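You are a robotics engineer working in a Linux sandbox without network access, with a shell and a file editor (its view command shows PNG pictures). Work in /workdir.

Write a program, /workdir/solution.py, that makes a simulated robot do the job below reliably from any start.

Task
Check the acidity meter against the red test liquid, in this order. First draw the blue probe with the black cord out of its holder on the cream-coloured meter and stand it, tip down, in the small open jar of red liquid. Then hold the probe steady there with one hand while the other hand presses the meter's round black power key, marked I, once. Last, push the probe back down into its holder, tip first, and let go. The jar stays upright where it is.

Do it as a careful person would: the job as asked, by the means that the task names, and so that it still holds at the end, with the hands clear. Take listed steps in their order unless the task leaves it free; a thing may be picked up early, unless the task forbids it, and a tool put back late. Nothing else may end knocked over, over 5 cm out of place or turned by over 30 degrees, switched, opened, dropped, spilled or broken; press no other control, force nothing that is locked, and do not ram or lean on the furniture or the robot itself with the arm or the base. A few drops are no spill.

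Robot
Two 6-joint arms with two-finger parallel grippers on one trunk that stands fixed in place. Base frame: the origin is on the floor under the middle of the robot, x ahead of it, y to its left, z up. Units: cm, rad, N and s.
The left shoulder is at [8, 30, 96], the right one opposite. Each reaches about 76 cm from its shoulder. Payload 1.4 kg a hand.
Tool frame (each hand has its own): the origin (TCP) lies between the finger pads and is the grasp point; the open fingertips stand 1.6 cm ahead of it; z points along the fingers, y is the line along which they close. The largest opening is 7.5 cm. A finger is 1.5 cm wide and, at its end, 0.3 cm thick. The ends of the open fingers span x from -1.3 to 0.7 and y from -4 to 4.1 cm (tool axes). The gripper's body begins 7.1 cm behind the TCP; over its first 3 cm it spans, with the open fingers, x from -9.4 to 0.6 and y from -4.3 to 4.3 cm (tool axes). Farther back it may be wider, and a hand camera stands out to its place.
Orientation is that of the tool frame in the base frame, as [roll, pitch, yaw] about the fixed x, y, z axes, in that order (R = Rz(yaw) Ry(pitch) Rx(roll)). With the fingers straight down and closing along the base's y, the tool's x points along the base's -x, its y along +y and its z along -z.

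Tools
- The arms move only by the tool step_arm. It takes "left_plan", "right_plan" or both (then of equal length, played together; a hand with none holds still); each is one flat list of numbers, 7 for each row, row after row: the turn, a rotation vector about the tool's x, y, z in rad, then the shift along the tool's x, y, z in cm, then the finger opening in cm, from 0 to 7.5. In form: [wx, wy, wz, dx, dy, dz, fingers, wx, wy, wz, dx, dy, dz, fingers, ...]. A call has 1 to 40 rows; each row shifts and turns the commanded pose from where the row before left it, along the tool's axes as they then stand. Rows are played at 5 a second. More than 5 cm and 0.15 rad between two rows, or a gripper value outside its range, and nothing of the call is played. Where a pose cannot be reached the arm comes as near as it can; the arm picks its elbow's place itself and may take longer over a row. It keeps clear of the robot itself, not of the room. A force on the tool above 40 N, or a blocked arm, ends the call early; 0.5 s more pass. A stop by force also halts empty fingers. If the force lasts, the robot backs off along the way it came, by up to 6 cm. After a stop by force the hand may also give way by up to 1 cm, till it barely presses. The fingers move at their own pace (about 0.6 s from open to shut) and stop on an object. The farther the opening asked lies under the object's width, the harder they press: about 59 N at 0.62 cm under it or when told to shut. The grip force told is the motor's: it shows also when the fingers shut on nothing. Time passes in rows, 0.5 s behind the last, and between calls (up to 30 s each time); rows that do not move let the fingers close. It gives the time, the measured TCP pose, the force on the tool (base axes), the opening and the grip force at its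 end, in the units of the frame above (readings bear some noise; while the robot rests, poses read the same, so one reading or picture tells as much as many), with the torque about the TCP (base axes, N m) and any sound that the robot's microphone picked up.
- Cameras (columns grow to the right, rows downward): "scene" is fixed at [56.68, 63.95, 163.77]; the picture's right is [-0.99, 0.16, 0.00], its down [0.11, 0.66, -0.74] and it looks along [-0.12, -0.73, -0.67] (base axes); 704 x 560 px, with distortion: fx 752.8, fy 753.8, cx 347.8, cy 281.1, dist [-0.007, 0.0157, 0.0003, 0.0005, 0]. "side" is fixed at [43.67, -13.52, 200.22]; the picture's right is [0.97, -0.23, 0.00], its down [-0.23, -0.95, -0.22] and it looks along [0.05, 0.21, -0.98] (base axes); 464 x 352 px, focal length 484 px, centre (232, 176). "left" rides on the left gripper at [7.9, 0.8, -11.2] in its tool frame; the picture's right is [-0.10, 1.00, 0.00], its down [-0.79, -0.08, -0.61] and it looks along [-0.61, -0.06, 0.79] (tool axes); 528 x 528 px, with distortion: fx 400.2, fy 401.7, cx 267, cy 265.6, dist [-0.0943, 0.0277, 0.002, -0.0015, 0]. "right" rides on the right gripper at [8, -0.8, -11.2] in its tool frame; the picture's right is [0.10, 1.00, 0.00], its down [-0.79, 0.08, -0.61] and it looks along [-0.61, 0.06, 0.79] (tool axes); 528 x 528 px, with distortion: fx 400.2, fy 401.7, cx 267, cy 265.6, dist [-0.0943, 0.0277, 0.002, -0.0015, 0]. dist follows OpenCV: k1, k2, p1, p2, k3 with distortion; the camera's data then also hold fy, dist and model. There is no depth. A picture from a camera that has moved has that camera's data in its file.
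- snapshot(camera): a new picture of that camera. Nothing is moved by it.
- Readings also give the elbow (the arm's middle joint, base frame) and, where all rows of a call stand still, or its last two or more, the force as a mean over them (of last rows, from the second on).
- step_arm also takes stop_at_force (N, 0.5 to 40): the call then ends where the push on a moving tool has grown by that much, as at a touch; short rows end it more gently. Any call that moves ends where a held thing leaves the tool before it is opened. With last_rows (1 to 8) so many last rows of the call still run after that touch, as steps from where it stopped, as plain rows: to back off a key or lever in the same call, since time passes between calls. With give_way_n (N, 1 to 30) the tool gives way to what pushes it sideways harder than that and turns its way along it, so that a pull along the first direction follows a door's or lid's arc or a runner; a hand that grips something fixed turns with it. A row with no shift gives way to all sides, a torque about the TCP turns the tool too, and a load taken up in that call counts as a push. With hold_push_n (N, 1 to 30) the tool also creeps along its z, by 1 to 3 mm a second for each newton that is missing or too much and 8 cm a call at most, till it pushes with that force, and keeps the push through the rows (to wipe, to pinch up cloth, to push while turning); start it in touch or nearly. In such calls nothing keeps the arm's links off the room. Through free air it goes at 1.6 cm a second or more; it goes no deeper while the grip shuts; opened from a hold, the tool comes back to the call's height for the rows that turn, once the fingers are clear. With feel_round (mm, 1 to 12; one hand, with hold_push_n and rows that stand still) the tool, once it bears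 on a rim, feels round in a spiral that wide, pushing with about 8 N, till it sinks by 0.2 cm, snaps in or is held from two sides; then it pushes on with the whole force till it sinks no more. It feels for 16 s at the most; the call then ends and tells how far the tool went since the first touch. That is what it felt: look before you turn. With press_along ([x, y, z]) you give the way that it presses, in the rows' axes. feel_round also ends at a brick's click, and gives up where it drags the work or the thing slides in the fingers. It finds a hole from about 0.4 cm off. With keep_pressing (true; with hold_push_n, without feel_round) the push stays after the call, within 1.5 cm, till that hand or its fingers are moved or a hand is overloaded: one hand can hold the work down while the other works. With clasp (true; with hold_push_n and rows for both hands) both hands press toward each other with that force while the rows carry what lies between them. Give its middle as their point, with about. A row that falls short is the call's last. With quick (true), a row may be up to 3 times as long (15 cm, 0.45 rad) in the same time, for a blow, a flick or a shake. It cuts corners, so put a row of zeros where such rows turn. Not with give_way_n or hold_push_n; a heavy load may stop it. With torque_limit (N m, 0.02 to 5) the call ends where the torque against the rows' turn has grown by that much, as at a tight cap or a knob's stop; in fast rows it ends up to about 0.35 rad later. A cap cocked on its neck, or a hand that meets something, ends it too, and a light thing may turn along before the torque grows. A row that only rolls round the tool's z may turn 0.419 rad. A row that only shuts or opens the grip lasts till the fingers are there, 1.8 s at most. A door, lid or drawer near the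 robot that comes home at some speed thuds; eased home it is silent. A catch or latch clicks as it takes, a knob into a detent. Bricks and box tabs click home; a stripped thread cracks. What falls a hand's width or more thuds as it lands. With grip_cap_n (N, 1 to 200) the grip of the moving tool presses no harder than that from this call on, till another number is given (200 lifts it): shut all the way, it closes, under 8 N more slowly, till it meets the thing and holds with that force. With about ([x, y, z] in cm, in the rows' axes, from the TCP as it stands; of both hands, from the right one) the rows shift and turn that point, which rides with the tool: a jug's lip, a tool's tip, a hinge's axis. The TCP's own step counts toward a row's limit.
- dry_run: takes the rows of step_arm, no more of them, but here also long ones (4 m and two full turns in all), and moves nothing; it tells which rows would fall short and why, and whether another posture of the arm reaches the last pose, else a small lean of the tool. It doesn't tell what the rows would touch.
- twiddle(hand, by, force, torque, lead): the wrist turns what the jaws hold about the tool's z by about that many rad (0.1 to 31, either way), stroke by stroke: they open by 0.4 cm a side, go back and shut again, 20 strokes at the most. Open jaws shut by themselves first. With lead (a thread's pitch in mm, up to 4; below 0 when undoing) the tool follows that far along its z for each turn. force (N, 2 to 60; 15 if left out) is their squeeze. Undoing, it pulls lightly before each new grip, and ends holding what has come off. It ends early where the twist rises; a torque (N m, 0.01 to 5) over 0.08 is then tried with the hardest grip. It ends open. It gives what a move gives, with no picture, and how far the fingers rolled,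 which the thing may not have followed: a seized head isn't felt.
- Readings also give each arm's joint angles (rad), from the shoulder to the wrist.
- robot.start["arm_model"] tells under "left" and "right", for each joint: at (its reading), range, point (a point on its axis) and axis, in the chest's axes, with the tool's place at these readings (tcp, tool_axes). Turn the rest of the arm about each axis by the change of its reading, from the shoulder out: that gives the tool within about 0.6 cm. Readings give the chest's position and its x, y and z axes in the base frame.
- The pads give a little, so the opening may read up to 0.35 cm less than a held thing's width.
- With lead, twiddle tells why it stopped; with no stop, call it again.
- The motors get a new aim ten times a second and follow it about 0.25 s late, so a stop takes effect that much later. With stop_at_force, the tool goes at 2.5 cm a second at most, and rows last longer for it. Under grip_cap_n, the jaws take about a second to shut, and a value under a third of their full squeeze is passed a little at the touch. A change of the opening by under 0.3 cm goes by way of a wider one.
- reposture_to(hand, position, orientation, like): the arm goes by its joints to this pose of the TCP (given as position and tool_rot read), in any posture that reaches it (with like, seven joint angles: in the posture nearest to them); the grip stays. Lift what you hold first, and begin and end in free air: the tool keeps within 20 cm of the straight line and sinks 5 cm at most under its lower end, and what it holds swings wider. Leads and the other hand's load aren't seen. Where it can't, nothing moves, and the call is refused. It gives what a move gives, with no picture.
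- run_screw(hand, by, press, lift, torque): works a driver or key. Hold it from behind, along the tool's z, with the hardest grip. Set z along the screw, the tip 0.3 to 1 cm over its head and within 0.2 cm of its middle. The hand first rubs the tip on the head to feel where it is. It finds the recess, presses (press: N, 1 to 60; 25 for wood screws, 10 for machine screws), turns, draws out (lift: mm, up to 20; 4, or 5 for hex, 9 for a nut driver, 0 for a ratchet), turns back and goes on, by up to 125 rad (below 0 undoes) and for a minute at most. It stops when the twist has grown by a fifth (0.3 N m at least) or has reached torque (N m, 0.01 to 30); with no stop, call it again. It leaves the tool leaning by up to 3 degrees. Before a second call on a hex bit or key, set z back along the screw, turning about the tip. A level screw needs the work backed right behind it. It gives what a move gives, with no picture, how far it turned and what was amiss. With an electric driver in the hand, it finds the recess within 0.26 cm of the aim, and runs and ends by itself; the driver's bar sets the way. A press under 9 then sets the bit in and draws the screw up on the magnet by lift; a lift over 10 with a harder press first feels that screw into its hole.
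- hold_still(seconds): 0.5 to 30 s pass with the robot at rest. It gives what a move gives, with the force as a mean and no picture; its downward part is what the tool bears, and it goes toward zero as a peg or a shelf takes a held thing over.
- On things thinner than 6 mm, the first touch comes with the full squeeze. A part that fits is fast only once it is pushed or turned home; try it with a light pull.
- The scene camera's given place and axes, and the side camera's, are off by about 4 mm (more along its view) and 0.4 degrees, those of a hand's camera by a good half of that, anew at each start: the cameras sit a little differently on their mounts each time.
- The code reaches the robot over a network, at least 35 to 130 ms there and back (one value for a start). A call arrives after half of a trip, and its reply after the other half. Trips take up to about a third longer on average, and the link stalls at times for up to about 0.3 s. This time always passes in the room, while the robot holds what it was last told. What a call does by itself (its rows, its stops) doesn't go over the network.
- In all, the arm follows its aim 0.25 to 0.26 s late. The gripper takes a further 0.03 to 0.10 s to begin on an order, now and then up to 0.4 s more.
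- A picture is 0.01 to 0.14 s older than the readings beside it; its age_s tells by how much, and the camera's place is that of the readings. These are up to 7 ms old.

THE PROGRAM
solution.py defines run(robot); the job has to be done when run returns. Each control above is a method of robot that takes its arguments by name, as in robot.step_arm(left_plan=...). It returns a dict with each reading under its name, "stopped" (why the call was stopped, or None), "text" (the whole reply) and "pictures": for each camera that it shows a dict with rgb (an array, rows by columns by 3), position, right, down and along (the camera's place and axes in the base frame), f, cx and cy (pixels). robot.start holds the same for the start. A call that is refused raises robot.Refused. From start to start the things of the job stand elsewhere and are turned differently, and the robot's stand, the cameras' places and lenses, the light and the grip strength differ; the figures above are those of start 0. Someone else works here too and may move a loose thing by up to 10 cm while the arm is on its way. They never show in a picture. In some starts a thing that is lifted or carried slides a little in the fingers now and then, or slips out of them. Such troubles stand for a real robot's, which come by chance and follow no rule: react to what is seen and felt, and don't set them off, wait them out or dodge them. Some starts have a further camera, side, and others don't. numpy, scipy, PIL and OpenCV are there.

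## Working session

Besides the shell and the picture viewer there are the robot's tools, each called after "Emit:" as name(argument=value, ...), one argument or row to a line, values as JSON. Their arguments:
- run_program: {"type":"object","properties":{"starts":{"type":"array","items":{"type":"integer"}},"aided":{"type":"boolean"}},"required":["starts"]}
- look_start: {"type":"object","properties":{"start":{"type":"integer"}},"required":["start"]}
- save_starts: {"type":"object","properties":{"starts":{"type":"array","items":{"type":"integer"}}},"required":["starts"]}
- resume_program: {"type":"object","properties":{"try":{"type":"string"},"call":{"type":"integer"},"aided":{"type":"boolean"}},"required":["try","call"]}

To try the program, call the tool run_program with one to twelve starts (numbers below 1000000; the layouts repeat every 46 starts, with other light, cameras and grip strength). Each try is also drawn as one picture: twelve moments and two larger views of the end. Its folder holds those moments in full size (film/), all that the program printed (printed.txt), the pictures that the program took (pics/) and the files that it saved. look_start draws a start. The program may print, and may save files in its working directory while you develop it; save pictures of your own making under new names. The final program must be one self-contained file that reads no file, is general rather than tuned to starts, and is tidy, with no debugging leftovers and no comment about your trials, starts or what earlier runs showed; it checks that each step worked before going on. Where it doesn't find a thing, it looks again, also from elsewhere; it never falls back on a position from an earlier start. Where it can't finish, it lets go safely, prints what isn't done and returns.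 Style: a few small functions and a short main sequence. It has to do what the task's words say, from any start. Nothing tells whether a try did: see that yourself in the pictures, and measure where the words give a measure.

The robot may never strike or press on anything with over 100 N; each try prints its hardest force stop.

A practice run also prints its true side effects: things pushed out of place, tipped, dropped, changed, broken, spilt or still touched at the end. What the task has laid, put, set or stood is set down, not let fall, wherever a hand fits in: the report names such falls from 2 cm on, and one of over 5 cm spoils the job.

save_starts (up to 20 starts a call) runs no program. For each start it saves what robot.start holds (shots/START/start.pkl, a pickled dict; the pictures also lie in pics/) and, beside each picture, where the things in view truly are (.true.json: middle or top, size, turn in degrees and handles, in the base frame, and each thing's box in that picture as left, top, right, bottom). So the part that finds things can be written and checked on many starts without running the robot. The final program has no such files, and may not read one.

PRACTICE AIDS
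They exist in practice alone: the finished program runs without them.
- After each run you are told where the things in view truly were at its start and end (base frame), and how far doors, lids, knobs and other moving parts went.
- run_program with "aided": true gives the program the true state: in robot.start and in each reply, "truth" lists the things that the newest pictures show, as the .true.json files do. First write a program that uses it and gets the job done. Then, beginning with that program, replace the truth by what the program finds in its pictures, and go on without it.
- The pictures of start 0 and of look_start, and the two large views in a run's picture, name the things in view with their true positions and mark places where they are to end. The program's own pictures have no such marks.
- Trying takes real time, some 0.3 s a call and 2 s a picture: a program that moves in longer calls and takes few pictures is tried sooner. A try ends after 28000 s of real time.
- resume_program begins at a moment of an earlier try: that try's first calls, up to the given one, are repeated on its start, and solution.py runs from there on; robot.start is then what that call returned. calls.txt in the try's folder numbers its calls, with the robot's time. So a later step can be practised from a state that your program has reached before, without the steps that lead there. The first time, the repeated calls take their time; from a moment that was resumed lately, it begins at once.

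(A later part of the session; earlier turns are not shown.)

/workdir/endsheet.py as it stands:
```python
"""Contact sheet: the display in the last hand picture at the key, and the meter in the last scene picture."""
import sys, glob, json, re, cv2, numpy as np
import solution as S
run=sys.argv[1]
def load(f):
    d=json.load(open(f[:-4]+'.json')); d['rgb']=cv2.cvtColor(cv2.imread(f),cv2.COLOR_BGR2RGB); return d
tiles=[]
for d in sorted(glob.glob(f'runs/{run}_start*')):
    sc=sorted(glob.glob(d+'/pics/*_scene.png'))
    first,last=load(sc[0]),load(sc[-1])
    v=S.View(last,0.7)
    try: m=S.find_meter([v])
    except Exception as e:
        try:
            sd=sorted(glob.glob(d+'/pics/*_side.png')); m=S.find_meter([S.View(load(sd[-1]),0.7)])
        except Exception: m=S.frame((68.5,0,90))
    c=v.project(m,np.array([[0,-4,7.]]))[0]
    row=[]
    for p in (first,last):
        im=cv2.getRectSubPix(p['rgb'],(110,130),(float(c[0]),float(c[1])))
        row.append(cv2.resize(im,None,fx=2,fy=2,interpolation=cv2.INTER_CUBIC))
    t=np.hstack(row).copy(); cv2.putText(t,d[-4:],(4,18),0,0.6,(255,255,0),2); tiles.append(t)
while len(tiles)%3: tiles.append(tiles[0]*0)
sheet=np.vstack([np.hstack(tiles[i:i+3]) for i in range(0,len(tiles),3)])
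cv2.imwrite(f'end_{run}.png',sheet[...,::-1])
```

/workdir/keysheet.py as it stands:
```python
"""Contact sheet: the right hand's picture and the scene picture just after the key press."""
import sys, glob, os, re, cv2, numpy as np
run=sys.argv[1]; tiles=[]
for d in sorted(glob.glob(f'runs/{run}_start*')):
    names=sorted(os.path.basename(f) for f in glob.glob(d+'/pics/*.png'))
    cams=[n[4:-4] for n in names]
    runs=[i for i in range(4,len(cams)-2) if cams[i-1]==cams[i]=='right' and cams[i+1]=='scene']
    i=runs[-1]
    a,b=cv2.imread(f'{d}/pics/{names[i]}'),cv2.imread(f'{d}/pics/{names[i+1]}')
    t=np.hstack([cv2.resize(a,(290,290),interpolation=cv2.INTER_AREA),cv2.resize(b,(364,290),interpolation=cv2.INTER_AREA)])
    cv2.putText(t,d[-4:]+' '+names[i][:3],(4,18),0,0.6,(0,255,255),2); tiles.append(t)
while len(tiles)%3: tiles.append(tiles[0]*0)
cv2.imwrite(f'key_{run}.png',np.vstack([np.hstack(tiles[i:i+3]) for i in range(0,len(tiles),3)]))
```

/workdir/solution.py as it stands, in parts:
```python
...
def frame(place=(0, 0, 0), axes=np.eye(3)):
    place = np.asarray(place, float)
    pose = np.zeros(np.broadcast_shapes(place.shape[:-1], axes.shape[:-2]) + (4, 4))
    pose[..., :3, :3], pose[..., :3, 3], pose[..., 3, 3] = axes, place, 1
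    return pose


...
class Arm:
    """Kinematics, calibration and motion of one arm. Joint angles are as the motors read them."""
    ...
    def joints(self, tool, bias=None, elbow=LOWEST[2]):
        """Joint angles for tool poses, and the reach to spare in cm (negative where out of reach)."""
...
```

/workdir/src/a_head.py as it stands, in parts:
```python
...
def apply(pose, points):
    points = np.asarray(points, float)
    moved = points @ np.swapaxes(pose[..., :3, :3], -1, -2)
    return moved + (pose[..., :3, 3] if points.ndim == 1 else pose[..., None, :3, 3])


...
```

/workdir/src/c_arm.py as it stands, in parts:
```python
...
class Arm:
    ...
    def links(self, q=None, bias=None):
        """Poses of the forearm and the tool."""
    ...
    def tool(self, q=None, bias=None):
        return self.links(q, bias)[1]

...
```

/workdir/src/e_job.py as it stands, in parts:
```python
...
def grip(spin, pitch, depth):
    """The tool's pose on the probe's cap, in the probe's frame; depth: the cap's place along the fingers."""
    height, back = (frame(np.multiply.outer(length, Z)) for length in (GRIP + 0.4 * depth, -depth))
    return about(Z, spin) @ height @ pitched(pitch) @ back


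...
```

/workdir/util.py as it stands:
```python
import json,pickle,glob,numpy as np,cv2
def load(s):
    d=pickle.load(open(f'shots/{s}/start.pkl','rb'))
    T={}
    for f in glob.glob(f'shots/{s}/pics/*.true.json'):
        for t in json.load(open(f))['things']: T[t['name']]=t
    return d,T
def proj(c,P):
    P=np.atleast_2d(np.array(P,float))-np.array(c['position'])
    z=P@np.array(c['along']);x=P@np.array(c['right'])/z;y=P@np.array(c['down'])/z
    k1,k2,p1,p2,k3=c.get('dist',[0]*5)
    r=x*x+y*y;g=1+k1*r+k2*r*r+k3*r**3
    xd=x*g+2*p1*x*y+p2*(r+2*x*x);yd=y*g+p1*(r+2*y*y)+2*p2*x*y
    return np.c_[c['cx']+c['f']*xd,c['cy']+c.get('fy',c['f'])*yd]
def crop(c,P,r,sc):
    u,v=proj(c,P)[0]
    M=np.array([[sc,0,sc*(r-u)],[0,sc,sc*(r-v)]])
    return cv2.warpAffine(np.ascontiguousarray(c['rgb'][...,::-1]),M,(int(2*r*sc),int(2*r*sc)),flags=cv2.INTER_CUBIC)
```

View /workdir/o.png

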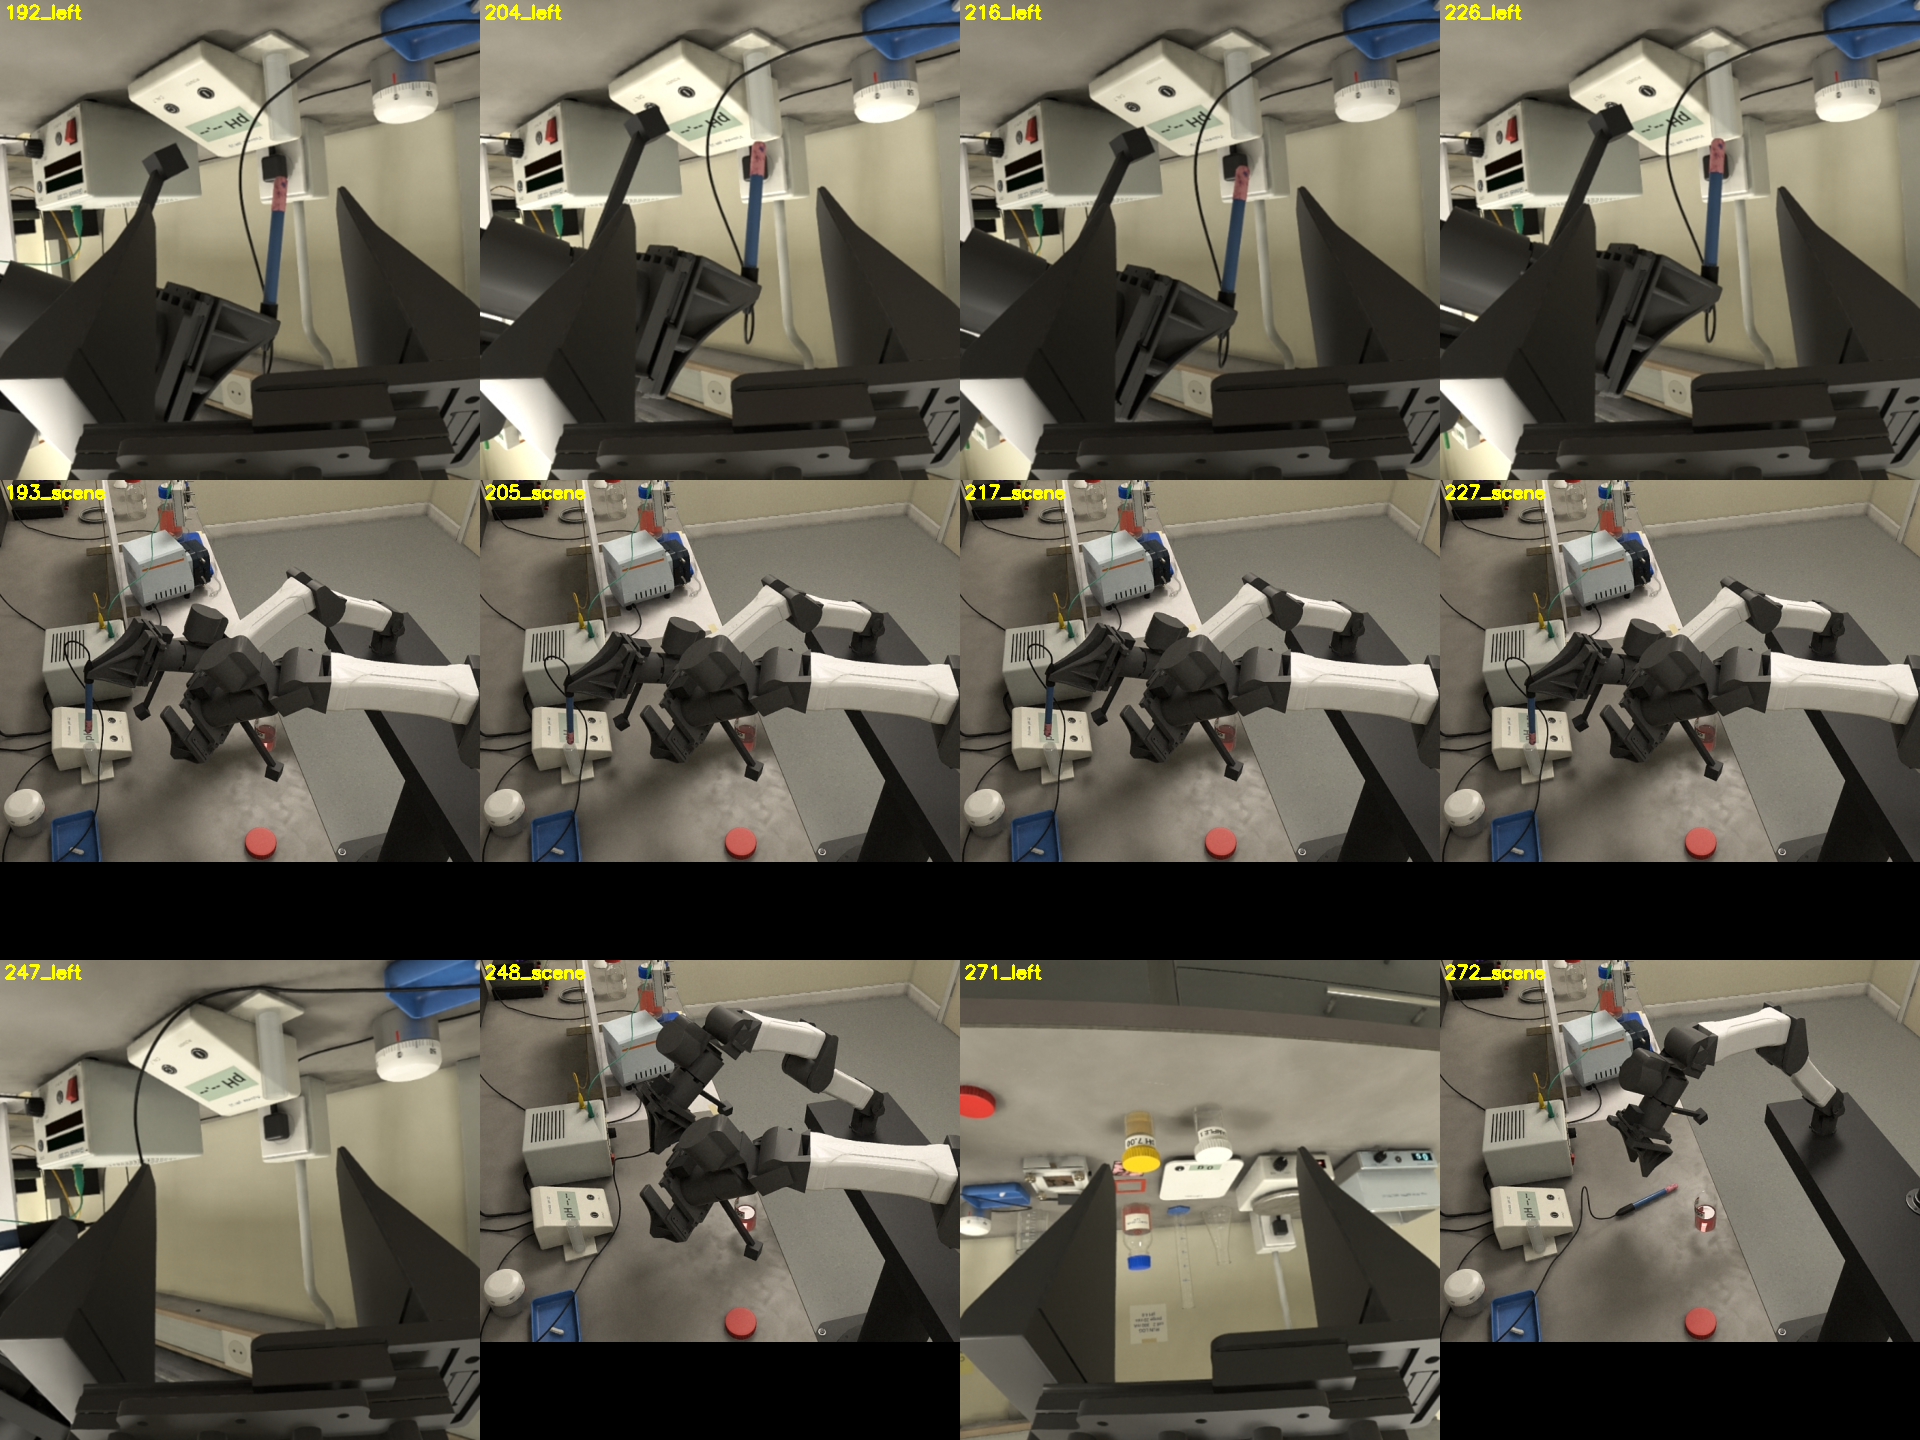

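```bash
cd /workdir && cat runs/041_start1293/pics/225_right.json; echo; cat > rd.py <<'EOF'
import sys, glob, json, pickle, numpy as np, cv2
import solution as S
np.set_printoptions(precision=2, suppress=True, linewidth=200)
d=sys.argv[1]; hand=sys.argv[2]; lo=int(sys.argv[3])
def pose(f):
    j=json.load(open(f)); ax=np.column_stack([j[k] for k in ('right','down','along')])
    return S.frame(j['position'], S.Rotation.from_matrix(ax).as_matrix())
side=1 if hand=='left' else -1
mount=S.frame((8,0.8*side,-11.2), S.Rotation.from_matrix(np.array([[-0.10*side,1,0],[-0.79,-0.08*side,-0.61],[-0.61,-0.06*side,0.79]]).T).as_matrix())
arm=S.Arm.__new__(S.Arm); arm.base=np.array([6,30*side,96.]); arm.bias=np.zeros(9)
for f in sorted(glob.glob(f'runs/{d}/pics/*_{hand}.json')):
    n=int(f.split('/')[-1][:3])
    if n<lo: continue
    t=pose(f)@np.linalg.inv(mount); q,sp=arm.joints(t,np.zeros(9),0)
    print(n,t[:3,3],np.degrees(S.Rotation.from_matrix(t[:3,:3]).as_euler('ZYZ')).round()-(0,90,0),q,round(float(sp),2))
EOF
python rd.py 041_start1293 right 30 | head -40; echo; python rd.py 041_start1315 right 30; sed -n '1,320p' runs/041_start1315/calls.txt | awk '{printf "%s:%s:%s ", $1,$2,substr($4,1,4)}'
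```

```text
{"position": [70.11, -6.2, 98.21], "right": [-0.2791, 0.9587, -0.0555], "down": [-0.8796, -0.2321, 0.4152], "along": [0.3852, 0.1648, 0.908], "f": 400.2, "cx": 267.0, "cy": 265.6, "fy": 401.7, "dist": [-0.0943, 0.0277, 0.002, -0.0015, 0], "model": "radial", "age_s": 0.068}
40 [ 72.93  -4.89 102.73] [ 21. -12.   0.] [ 0.36  0.96  1.23 -0.82 -0.    0.01] 6.06
54 [ 76.09  -3.63 111.29] [ 21. -23.   0.] [ 0.36  1.13  0.74 -0.69 -0.    0.01] 1.48
65 [ 46.02  -2.32 112.43] [ 7. -7.  1.] [ 0.84  0.06  2.1  -0.74  0.72 -0.08] 11.85
74 [ 46.4   -1.86 110.33] [ 7. -4. -0.] [ 0.84  0.1   2.1  -0.73  0.72 -0.08] 11.96
81 [ 45.94  -1.97 101.73] [ 5. -4. -0.] [ 0.85  0.28  2.28 -1.08  0.76 -0.07] 6.8
87 [ 38.96  -2.46 102.38] [ 6. -4. -0.] [ 1.01  0.11  2.46 -1.11  0.92 -0.09] 6.35
94 [ 38.81 -10.4  105.81] [49. 49. -1.] [ 0.46 -0.01  1.64  0.84 -0.25 -0.32] 10.31
100 [ 38.83 -10.39 105.85] [49. 49. -1.] [ 0.46 -0.01  1.63  0.84 -0.25 -0.32] 10.31
110 [ 38.88 -10.38 105.91] [49. 49. -1.] [ 0.46 -0.01  1.63  0.84 -0.25 -0.32] 10.3
116 [ 73.59  -9.3  100.53] [ 6. 21. 13.] [0.33 1.06 0.58 0.31 0.21 0.3 ] 0.62
122 [74.19 -8.86 94.26] [ 9. 26.  4.] [0.33 1.23 0.43 0.37 0.15 0.14] 0.14
124 [74.2  -8.87 94.26] [ 9. 26.  3.] [0.33 1.22 0.45 0.35 0.15 0.13] 0.19
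126 [74.16 -8.86 94.26] [ 9. 26.  3.] [0.33 1.21 0.46 0.35 0.15 0.12] 0.22
129 [74.18 -8.84 94.22] [10. 26.  2.] [0.33 1.21 0.47 0.34 0.14 0.11] 0.23
131 [74.16 -8.86 94.23] [10. 26.  1.] [0.33 1.21 0.46 0.35 0.14 0.09] 0.22
133 [74.15 -8.83 94.2 ] [10. 26.  1.] [0.33 1.21 0.47 0.34 0.14 0.08] 0.24
135 [74.16 -8.84 94.23] [10. 25.  0.] [0.33 1.21 0.48 0.34 0.13 0.07] 0.26
137 [74.2  -8.83 94.18] [11. 26. -0.] [0.33 1.22 0.45 0.35 0.13 0.06] 0.19
139 [74.19 -8.81 94.18] [11. 25. -1.] [0.33 1.21 0.48 0.33 0.13 0.04] 0.26
141 [74.19 -8.83 94.2 ] [11. 26. -2.] [0.33 1.22 0.45 0.35 0.12 0.03] 0.17
146 [ 73.65  -9.13 100.09] [ 7. 22. 12.] [0.32 1.09 0.52 0.34 0.18 0.29] 0.42
156 [ 34.08  -9.21 106.2 ] [37. 47.  2.] [ 0.63 -0.19  1.81  0.77 -0.    0.02] 11.35
166 [ 41.47  -4.84 101.64] [ 7. -1. 12.] [ 0.87  0.04  2.5  -0.99  0.75  0.2 ] 8.15
176 [ 46.48  -1.92 102.25] [17. -5. -1.] [ 0.76  0.22  2.34 -1.09  0.47 -0.05] 6.59
182 [ 46.3   -2.14 111.79] [17. -5. -1.] [ 0.76  0.01  2.15 -0.69  0.47 -0.06] 12.57
191 [ 75.46  -3.82 113.26] [ 17. -27.   2.] [ 0.37  1.11  0.76 -0.76  0.06  0.01] 1.62
203 [ 76.    -3.81 110.39] [ 17. -26.   2.] [ 0.37  1.16  0.77 -0.81  0.07  0.01] 1.67
215 [ 75.33  -3.98 112.48] [ 17. -30.   3.] [ 0.37  1.14  0.78 -0.87  0.06  0.01] 1.77
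225 [ 75.84  -3.81 110.52] [ 18. -28.   2.] [ 0.37  1.17  0.77 -0.85  0.05  0.01] 1.71
246 [ 60.11  -9.7  107.23] [18. 43. -1.] [0.37 0.93 0.24 1.16 0.05 0.02] -0.13
270 [ 56.37 -10.38 101.46] [17. 56. -3.] [0.38 0.82 0.58 1.15 0.05 0.03] 0.66
281 [ 25.56 -23.99 115.11] [30. 57.  1.] [ 0.22 -0.36  1.43  1.52 -0.16 -0.24] 0.18
291 [ 21.76 -16.82 114.8 ] [53. 58.  1.] [ 0.62 -0.34  1.43  1.52 -0.16 -0.24] 0.09
297 [ 36.52 -12.56 106.5 ] [54. 47.  3.] [ 0.39 -0.12  1.72  0.88 -0.37 -0.37] 9.79
304 [ 36.51 -12.54 106.45] [54. 47.  3.] [ 0.39 -0.12  1.72  0.88 -0.37 -0.38] 9.8
312 [ 36.5  -12.49 106.42] [55. 47.  3.] [ 0.39 -0.12  1.72  0.88 -0.37 -0.38] 9.8
317 [ 36.5  -12.49 106.4 ] [55. 47.  3.] [ 0.39 -0.11  1.72  0.88 -0.37 -0.38] 9.8
325 [ 36.5  -12.48 106.38] [55. 47.  3.] [ 0.39 -0.11  1.72  0.88 -0.37 -0.38] 9.81
330 [ 36.5  -12.47 106.37] [55. 47.  3.] [ 0.39 -0.11  1.72  0.88 -0.37 -0.38] 9.81
339 [ 37.62 -12.58 107.07] [52. 51.  2.] [ 0.4  -0.04  1.59  0.96 -0.32 -0.37] 8.5

41 [ 72.87  -4.95 102.6 ] [ 21. -11.  -0.] [ 0.36  0.94  1.23 -0.79 -0.   -0.  ] 6.08
54 [ 76.03  -3.76 111.48] [ 21. -22.   0.] [ 0.36  1.11  0.75 -0.67 -0.    0.  ] 1.54
63 [ 44.81  12.89 112.09] [15. -7. -0.] [ 1.04  0.42  1.65 -0.67  0.77 -0.11] 11.34
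73 [ 45.03  12.65 111.09] [13. -6.  0.] [ 1.05  0.45  1.66 -0.7   0.82 -0.11] 10.63
83 [ 44.9   13.04 102.37] [13. -7. -0.] [ 1.05  0.6   1.8  -1.01  0.82 -0.13] 7.8
89 [ 38.06  11.68 101.92] [13. -5. -2.] [ 1.18  0.47  2.01 -1.06  0.94 -0.16] 7.02
96 [ 39.5    3.22 105.97] [62. 48. -1.] [ 0.72  0.33  1.24  0.87 -0.24 -0.29] 6.23
102 [ 39.51   3.21 105.97] [62. 48. -1.] [ 0.72  0.33  1.24  0.87 -0.24 -0.29] 6.23
117 [ 39.51   3.21 105.97] [62. 48. -1.] [ 0.72  0.33  1.24  0.87 -0.24 -0.29] 6.23
122 [ 73.71  -9.4  100.16] [ 7. 22. 11.] [0.32 1.08 0.54 0.33 0.18 0.27] 0.49
128 [74.55 -9.26 94.28] [10. 25.  3.] [0.32 1.23 0.44 0.34 0.13 0.11] 0.17
130 [74.53 -9.28 94.27] [10. 25.  2.] [0.32 1.2  0.5  0.31 0.13 0.1 ] 0.32
132 [74.52 -9.28 94.25] [10. 25.  2.] [0.32 1.21 0.49 0.31 0.13 0.09] 0.3
135 [74.55 -9.27 94.27] [11. 25.  1.] [0.32 1.22 0.45 0.34 0.12 0.08] 0.2
137 [74.5  -9.32 94.26] [11. 25.  1.] [0.32 1.22 0.46 0.34 0.12 0.07] 0.2
139 [74.5  -9.28 94.24] [11. 25. -0.] [0.32 1.22 0.46 0.33 0.11 0.05] 0.22
141 [74.52 -9.25 94.25] [11. 25. -0.] [0.32 1.23 0.44 0.35 0.11 0.05] 0.15
143 [74.53 -9.28 94.2 ] [11. 25. -1.] [0.32 1.21 0.49 0.31 0.11 0.03] 0.29
145 [74.52 -9.26 94.24] [12. 25. -2.] [0.32 1.24 0.42 0.36 0.1  0.02] 0.11
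147 [74.52 -9.26 94.21] [12. 25. -2.] [0.32 1.21 0.47 0.33 0.1  0.01] 0.24
152 [74.08 -9.71 99.19] [ 6. 22. 12.] [0.32 1.1  0.54 0.31 0.21 0.3 ] 0.49
162 [ 39.45   1.15 107.87] [63. 50. -1.] [ 0.69  0.33  1.14  1.01 -0.26 -0.33] 5.04
172 [ 41.2    9.85 102.3 ] [20. -1.  3.] [ 1.05  0.35  2.07 -0.86  0.7   0.04] 10.01
181 [ 39.44  10.71 100.69] [ 6. -8. 12.] [ 1.16  0.57  2.01 -1.29  1.03 -0.04] 3.53
186 [ 41.43  10.59 102.26] [16. -3.  6.] [ 1.07  0.42  2.03 -0.96  0.79  0.06] 8.6
200 [ 46.26  13.65 102.5 ] [49. -4.  0.] [ 0.82  0.48  1.93 -0.91 -0.03  0.01] 9.25
208 [ 41.82   8.31 108.55] [48. -3.  0.] [ 0.81  0.13  2.12 -0.73 -0.04  0.01] 11.94
219 [ 40.93   3.56 106.05] [68. 48.  0.] [ 0.69  0.41  1.12  0.94 -0.32 -0.38] 4.8
225 [ 40.91   3.56 106.04] [68. 48.  0.] [ 0.69  0.41  1.12  0.94 -0.32 -0.38] 4.81
240 [ 40.89   3.57 106.02] [68. 48.  0.] [ 0.69  0.41  1.12  0.94 -0.32 -0.38] 4.82
247 [ 38.14   2.05 106.62] [59. 51. -0.] [ 0.74  0.3   1.23  0.95 -0.18 -0.23] 6.12
258 [ 39.57   9.45 101.25] [27. -8.  2.] [ 1.04  0.39  2.24 -1.22  0.55 -0.05] 4.58
272 [ 45.41  13.36 102.4 ] [49. -4.  0.] [ 0.82  0.46  1.97 -0.93 -0.03  0.  ] 8.98
279 [ 45.05  12.95 112.32] [49. -5.  0.] [ 0.82  0.28  1.79 -0.59 -0.03  0.01] 14.12
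286 [ 75.45  -3.95 112.79] [ 19. -23.   0.] [ 0.36  1.07  0.79 -0.69  0.02 -0.01] 1.84
299 [ 76.06  -3.6  109.81] [ 20. -21.  -0.] [ 0.36  1.12  0.78 -0.7   0.01 -0.01] 1.78
308 [ 76.33  -3.39 108.03] [ 21. -20.  -0.] [ 0.36  1.15  0.78 -0.7  -0.   -0.01] 1.78
316 [ 77.34  -3.06 102.72] [ 21. -15.  -0.] [ 0.36  1.24  0.72 -0.65 -0.   -0.  ] 1.39
322 [ 73.23  -4.7  107.06] [ 21. -14.  -0.] [ 0.36  0.92  1.15 -0.75 -0.   -0.  ] 5.1
1:0.1:snap 2:0.3:snap 3:1.9:snap 4:2.0:snap 5:7.7:step 6:13.0:step 7:20.0:step 8:20.1:snap 9:20.2:snap 10:20.3:snap 11:24.3:step 12:24.4:snap 13:24.5:snap 14:24.7:snap 15:32.8:step 16:39.5:step 17:39.6:snap 18:39.8:snap 19:39.9:snap 20:44.7:step 21:44.8:snap 22:45.0:snap 23:45.1:snap 24:50.8:step 25:58.5:step 26:58.6:snap 27:58.7:snap 28:58.9:snap 29:62.0:step 30:71.7:step 31:73.1:step 32:73.2:snap 33:73.4:snap 34:73.5:snap 35:73.6:snap 36:83.1:step 37:85.5:step 38:88.3:step 39:97.2:step 40:98.2:step 41:100.5:step 42:100.6:snap 43:100.7:snap 44:100.8:snap 45:101.0:snap 46:108.4:step 47:117.9:step 48:122.7:step 49:122.8:snap 50:122.9:snap 51:123.0:snap 52:123.2:snap 53:125.5:step 54:127.1:step 55:128.7:step 56:130.3:step 57:132.0:step 58:132.1:snap 59:132.2:snap 60:132.3:snap 61:132.5:snap 62:139.0:step 63:140.5:step 64:142.1:step 65:143.7:step 66:145.3:step 67:145.4:snap 68:145.6:snap 69:145.7:snap 70:145.8:snap 71:148.4:step 72:152.9:step 73:153.0:snap 74:153.2:snap 75:153.3:snap 76:153.4:snap 77:163.6:step 78:166.5:step 79:166.6:snap 80:166.7:snap 81:166.8:snap 82:169.9:step 83:174.9:step 84:175.0:snap 85:175.1:snap 86:175.2:snap 87:175.4:snap 88:182.0:step 89:183.6:step 90:186.6:step 91:192.4:step 92:194.2:step 93:195.6:step 94:197.2:step 95:198.8:step 96:200.5:step 97:200.6:snap 98:200.7:snap 99:200.8:snap 100:201.0:snap 101:204.9:step 102:210.2:step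 103:210.3:snap 104:210.4:snap 105:210.5:snap 106:213.5:step 107:216.5:step 108:218.3:step 109:218.4:snap 110:219.7:step 111:219.8:snap 112:221.0:step 113:221.1:snap 114:222.3:step 115:222.5:snap 116:223.7:step 117:223.8:snap 118:225.0:step 119:225.1:snap 120:226.4:step 121:226.5:snap 122:227.7:step 123:227.8:snap 124:229.1:step 125:229.2:snap 126:230.4:step 127:230.5:snap 128:232.1:step 129:236.0:step 130:237.6:step 131:237.7:snap 132:237.9:snap 133:238.0:snap 134:244.8:hold 135:250.4:step 136:253.0:step 137:255.1:step 138:260.2:step 139:260.3:snap 140:260.4:snap 141:260.5:snap 142:260.6:snap 143:267.5:step 144:269.5:step 145:269.6:snap 146:269.7:snap 147:269.8:snap 148:273.0:step 149:282.3:step 150:282.4:snap 151:282.6:snap 152:282.7:snap 153:282.8:snap 154:291.1:step 155:294.1:step 156:296.7:step 157:301.4:step 158:301.6:snap 159:301.7:snap 160:301.8:snap 161:301.9:snap 162:307.9:step 163:308.0:snap 164:308.1:snap 165:308.3:snap 166:308.4:snap 167:314.1:step 168:317.1:step 169:325.9:step 170:331.3:step 171:333.1:step 172:334.7:step 173:336.3:step 174:338.0:step 175:339.6:step 176:339.7:snap 177:339.9:snap 178:340.0:snap 179:340.3:snap 180:344.7:step 181:346.6:step 182:348.8:step 183:354.1:step 184:354.2:snap 185:354.3:snap 186:354.4:snap 187:354.5:snap 188:363.8:step 189:364.8:step 190:369.1:step 191:369.2:snap 192:369.3:snap 193:375.7:step 194:378.2:step 195:378.3:snap 196:378.4:snap 197:378.5:snap 198:381.8:step 199:388.8:step 200:388.9:snap 201:389.0:snap 202:389.1:snap 203:389.3:snap 204:398.7:step 205:399.9:step 206:402.7:step 207:411.4:step 208:413.1:step 209:414.9:step 210:416.3:step 211:417.9:step 212:419.6:step 213:421.2:step 214:421.3:snap 215:421.4:snap 216:421.5:snap 217:421.6:snap 218:424.2:step 219:426.2:step 220:431.3:step 221:431.4:snap 222:431.5:snap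 223:431.7:snap 224:431.8:snap 225:438.6:step 226:440.6:step 227:440.8:snap 228:440.9:snap 229:441.0:snap 230:444.2:step 231:453.7:step 232:454.7:step 233:454.8:snap 234:454.9:snap 235:455.1:snap 236:455.2:snap 237:461.3:step 238:464.1:step 239:472.9:step 240:478.1:step 241:479.9:step 242:481.3:step 243:482.7:step 244:484.4:step 245:486.1:step 246:486.2:snap 247:486.3:snap 248:486.4:snap 249:486.6:snap 250:492.0:step 251:494.3:step 252:495.9:step 253:496.0:snap 254:496.1:snap 255:496.2:snap 256:496.4:snap 257:501.0:step 258:509.6:step 259:516.4:step 260:516.5:snap 261:516.6:snap 262:516.7:snap 263:516.9:snap 264:519.0:step 265:520.6:step 266:522.2:step 267:523.9:step 268:525.5:step 269:527.2:step 270:528.6:step 271:530.0:step 272:531.4:step 273:531.5:snap 274:531.6:snap 275:531.8:snap 276:531.9:snap 277:534.1:step 278:535.7:step 279:537.3:step 280:538.9:step 281:540.5:step 282:540.6:snap 283:540.8:snap 284:540.9:snap 285:541.0:snap 286:545.0:step 287:546.6:step 288:548.3:step 289:549.9:step 290:550.0:snap 291:550.1:snap 292:550.2:snap 293:550.4:snap 294:552.8:step 295:559.1:step 296:559.2:snap 297:559.3:snap 298:559.5:snap 299:559.6:snap 300:569.5:step 301:570.7:step 302:577.3:step 303:577.4:snap 304:577.5:snap 
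```

```bash
cd /workdir
cat > t60.py <<'EOF'
import numpy as np, solution as S
np.set_printoptions(precision=2, suppress=True, linewidth=200)
arm=S.Arm.__new__(S.Arm); arm.base=np.array([6,-30,96.]); arm.bias=np.zeros(9)
for q3 in (-0.5,-0.6,-0.7,-0.85,-0.95,-1.0,-1.05):
    q=np.array([0.37,1.17,0.77,q3,0.05,0.01]); arm.exact=q
    for gp in (-0.25,):
        held=np.linalg.inv(S.grip(0,gp,0)); f,t=arm.links(q)
        tip=S.apply(t,held[:3,3]); wrist=S.apply(f,(-6,0,24.5))
        v=S.apply(arm.tool(q+S.TWITCHES),held[:3,3]); J=(v[1:]-v[0]).T/1e-3
        out=np.array([np.cos(.37),np.sin(.37)])*0.5
        a=np.linalg.solve(J[:2,[3,4]],out); b=np.linalg.solve(J[:,[1,2,4]],np.r_[out,0])
        print('pitch',round(np.degrees(np.arcsin(-t[2,2]))),'lever',round((wrist-tip)[2],1),'wrist step for 0.5 cm',a,'dz',round(J[2,[3,4]]@a,1),'| shoulder+elbow',b)
EOF
python t60.py; ls -d runs/03[4-9]_start* | awk -F_start '{m=$2%46; if(m==3||m==5||m==7||m==27||m==41) print $0,m}'; sed -n 1,80p mock.py
```

```text
pitch -7 lever 13.7 wrist step for 0.5 cm [-0.04 -0.  ] dz 0.8 | shoulder+elbow [ 0.03 -0.04  0.  ]
pitch -13 lever 11.4 wrist step for 0.5 cm [-0.04  0.  ] dz 1.1 | shoulder+elbow [ 0.03 -0.04  0.  ]
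pitch -19 lever 8.9 wrist step for 0.5 cm [-0.06 -0.  ] dz 1.4 | shoulder+elbow [ 0.03 -0.05 -0.  ]
pitch -28 lever 5.1 wrist step for 0.5 cm [-0.1  0. ] dz 2.6 | shoulder+elbow [ 0.04 -0.05  0.  ]
pitch -33 lever 2.4 wrist step for 0.5 cm [-0.21  0.  ] dz 5.5 | shoulder+elbow [ 0.04 -0.06  0.  ]
pitch -36 lever 1.1 wrist step for 0.5 cm [-0.46 -0.  ] dz 12.2 | shoulder+elbow [ 0.04 -0.06  0.  ]
pitch -39 lever -0.3 wrist step for 0.5 cm [2.09 0.  ] dz -55.9 | shoulder+elbow [ 0.04 -0.06  0.  ]
runs/034_start1015 3
runs/034_start1017 5
runs/034_start1019 7
runs/034_start1039 27
runs/035_start1061 3
runs/035_start1085 27
runs/035_start1099 41
runs/036_start1107 3
runs/036_start1109 5
runs/036_start1131 27
runs/036_start1145 41
runs/038_start1157 7
import sys,time,os
from util import load
src=''.join(open(f'src/{p}.py').read() for p in['a_head','b_vision','c_arm','d_cell','e_job'])
dbg=open('src/z_debug.py').read()
os.makedirs('mock',exist_ok=True)
def one(s,jar=None,lean=1,at=None,tag=None):
    G={};exec(src,G);np=G['np'];frame=G['frame'];Rot=G['Rotation'];Z=G['Z']
    d,T=load(s);O=np.array(T['meter probe']['centre'])*[1,1,0]+[0,0,90];J=np.array(T['red buffer jar']['centre'])*[1,1,0]+[0,0,90]
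    if jar is not None: J=J+jar
    if at is not None: O=np.array([at[0],at[1],90.]);J=O+[at[2],at[3],0]
    s0=s;tag=s if tag is None else tag
    class R:
        start=d
        class Refused(Exception): pass
        def hold_still(s,seconds): return s.rep()
        def __init__(s): s.p={h:frame(d[h+'_position'],Rot.from_euler('xyz',d[h+'_tool_rot']).as_matrix()) for h in('left','right')};s.o={h:7.5 for h in s.p};s.t=0;s.n=0
        def rep(s):
            r=dict(stopped=None,text='',time_s=s.t,pictures=d['pictures'])
            for h,p in s.p.items(): r.update({h+'_position':p[:3,3],h+'_tool_rot':Rot.from_matrix(p[:3,:3]).as_euler('xyz'),h+'_opening':max(s.o[h],1.45),h+'_contact_force':0})
            return r
        def step_arm(s,**kw):
            for h in s.p:
                for r in np.reshape(kw.get(h+'_plan',[]),(-1,7)):
                    assert np.linalg.norm(r[:3])<.15 and np.linalg.norm(r[3:6])<5,r
                    s.p[h]=s.p[h]@frame(r[3:6],Rot.from_rotvec(r[:3]).as_matrix());s.o[h]=r[6];s.t+=.2
            s.t+=.5;return s.rep()
        def snapshot(s,camera): s.n+=1;return s.rep()
    G['FRICTION']=G['FRICTION']*1e-6
    class V: doubt=0;pose=np.eye(4)
    def hv(c,arm): arm.sightings=[1];c.robot.snapshot(camera=arm.name);return V()
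    def fv(c): c.robot.snapshot(camera='scene');c.robot.snapshot(camera='side');return [V(),V()]
    G['Cell'].glance=hv;G['Cell'].correct=lambda *a:True;G['Cell'].follow_meter=lambda *a:True;I=iter([False]+[True]*99);G['is_on']=lambda *a:next(I);G['Cell'].fixed_views=fv
    G['find_meter']=lambda v:frame(O);G['find_jar']=lambda *a:(frame(J),1);G['Cell'].follow_jar=lambda *a:True
    def loc(views,guess,spread,pivot):
        c=G['_S']['cell']
        if pivot>10: return guess,np.ones(1)
        far=np.hypot(*(c.probe[:2,3]-O[:2]))>3
        if spread[3]<.2: return guess,np.ones(1)-far
        w=O+[2,2,0]-J if lean==1 else np.array([np.cos(lean),np.sin(lean),0]);w/=np.linalg.norm(w)
        return frame(J+[0,0,3.9])@G['turn'](np.cross(Z,w)*.35*bool(lean))@frame(-3.7*Z),np.ones(1)*far
    G['see_probe']=loc
    G['register']=lambda *a:0
    exec(dbg.replace("'log.txt'",f"'mock/{tag}.txt'").replace("open('fits.pkl', 'wb')","open('/dev/null','wb')"),G)
    r=R();t=time.time();G['run'](r)
    L=open(f'mock/{tag}.txt').read().split('\n');ch=[l for l in L if ' choose ' in l and 'cost' in l]
    print(tag,O[:2],(J-O)[:2].round(1),'swap' if any('hold_in_jar' in l for l in L) else '    ','t',round(r.t),'pics',r.n,'cpu',round(time.time()-t),'gap',min([float(l.split('gap')[1].split()[0]) for l in ch]+[9]),'cost',max([float(l.split('cost')[1].split()[0]) for l in ch]+[0]),[l.split('TROUBLE')[1] for l in L if 'TROUBLE' in l and 'choose_carrier' not in L[L.index(l)-1]][:4],flush=True)
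if __name__=='__main__':
    from multiprocessing import Pool
    with Pool(2) as p: p.starmap(one,[(int(a.split(':')[0]),None,float((a+':1').split(':')[1])) for a in sys.argv[1:]],1)
```

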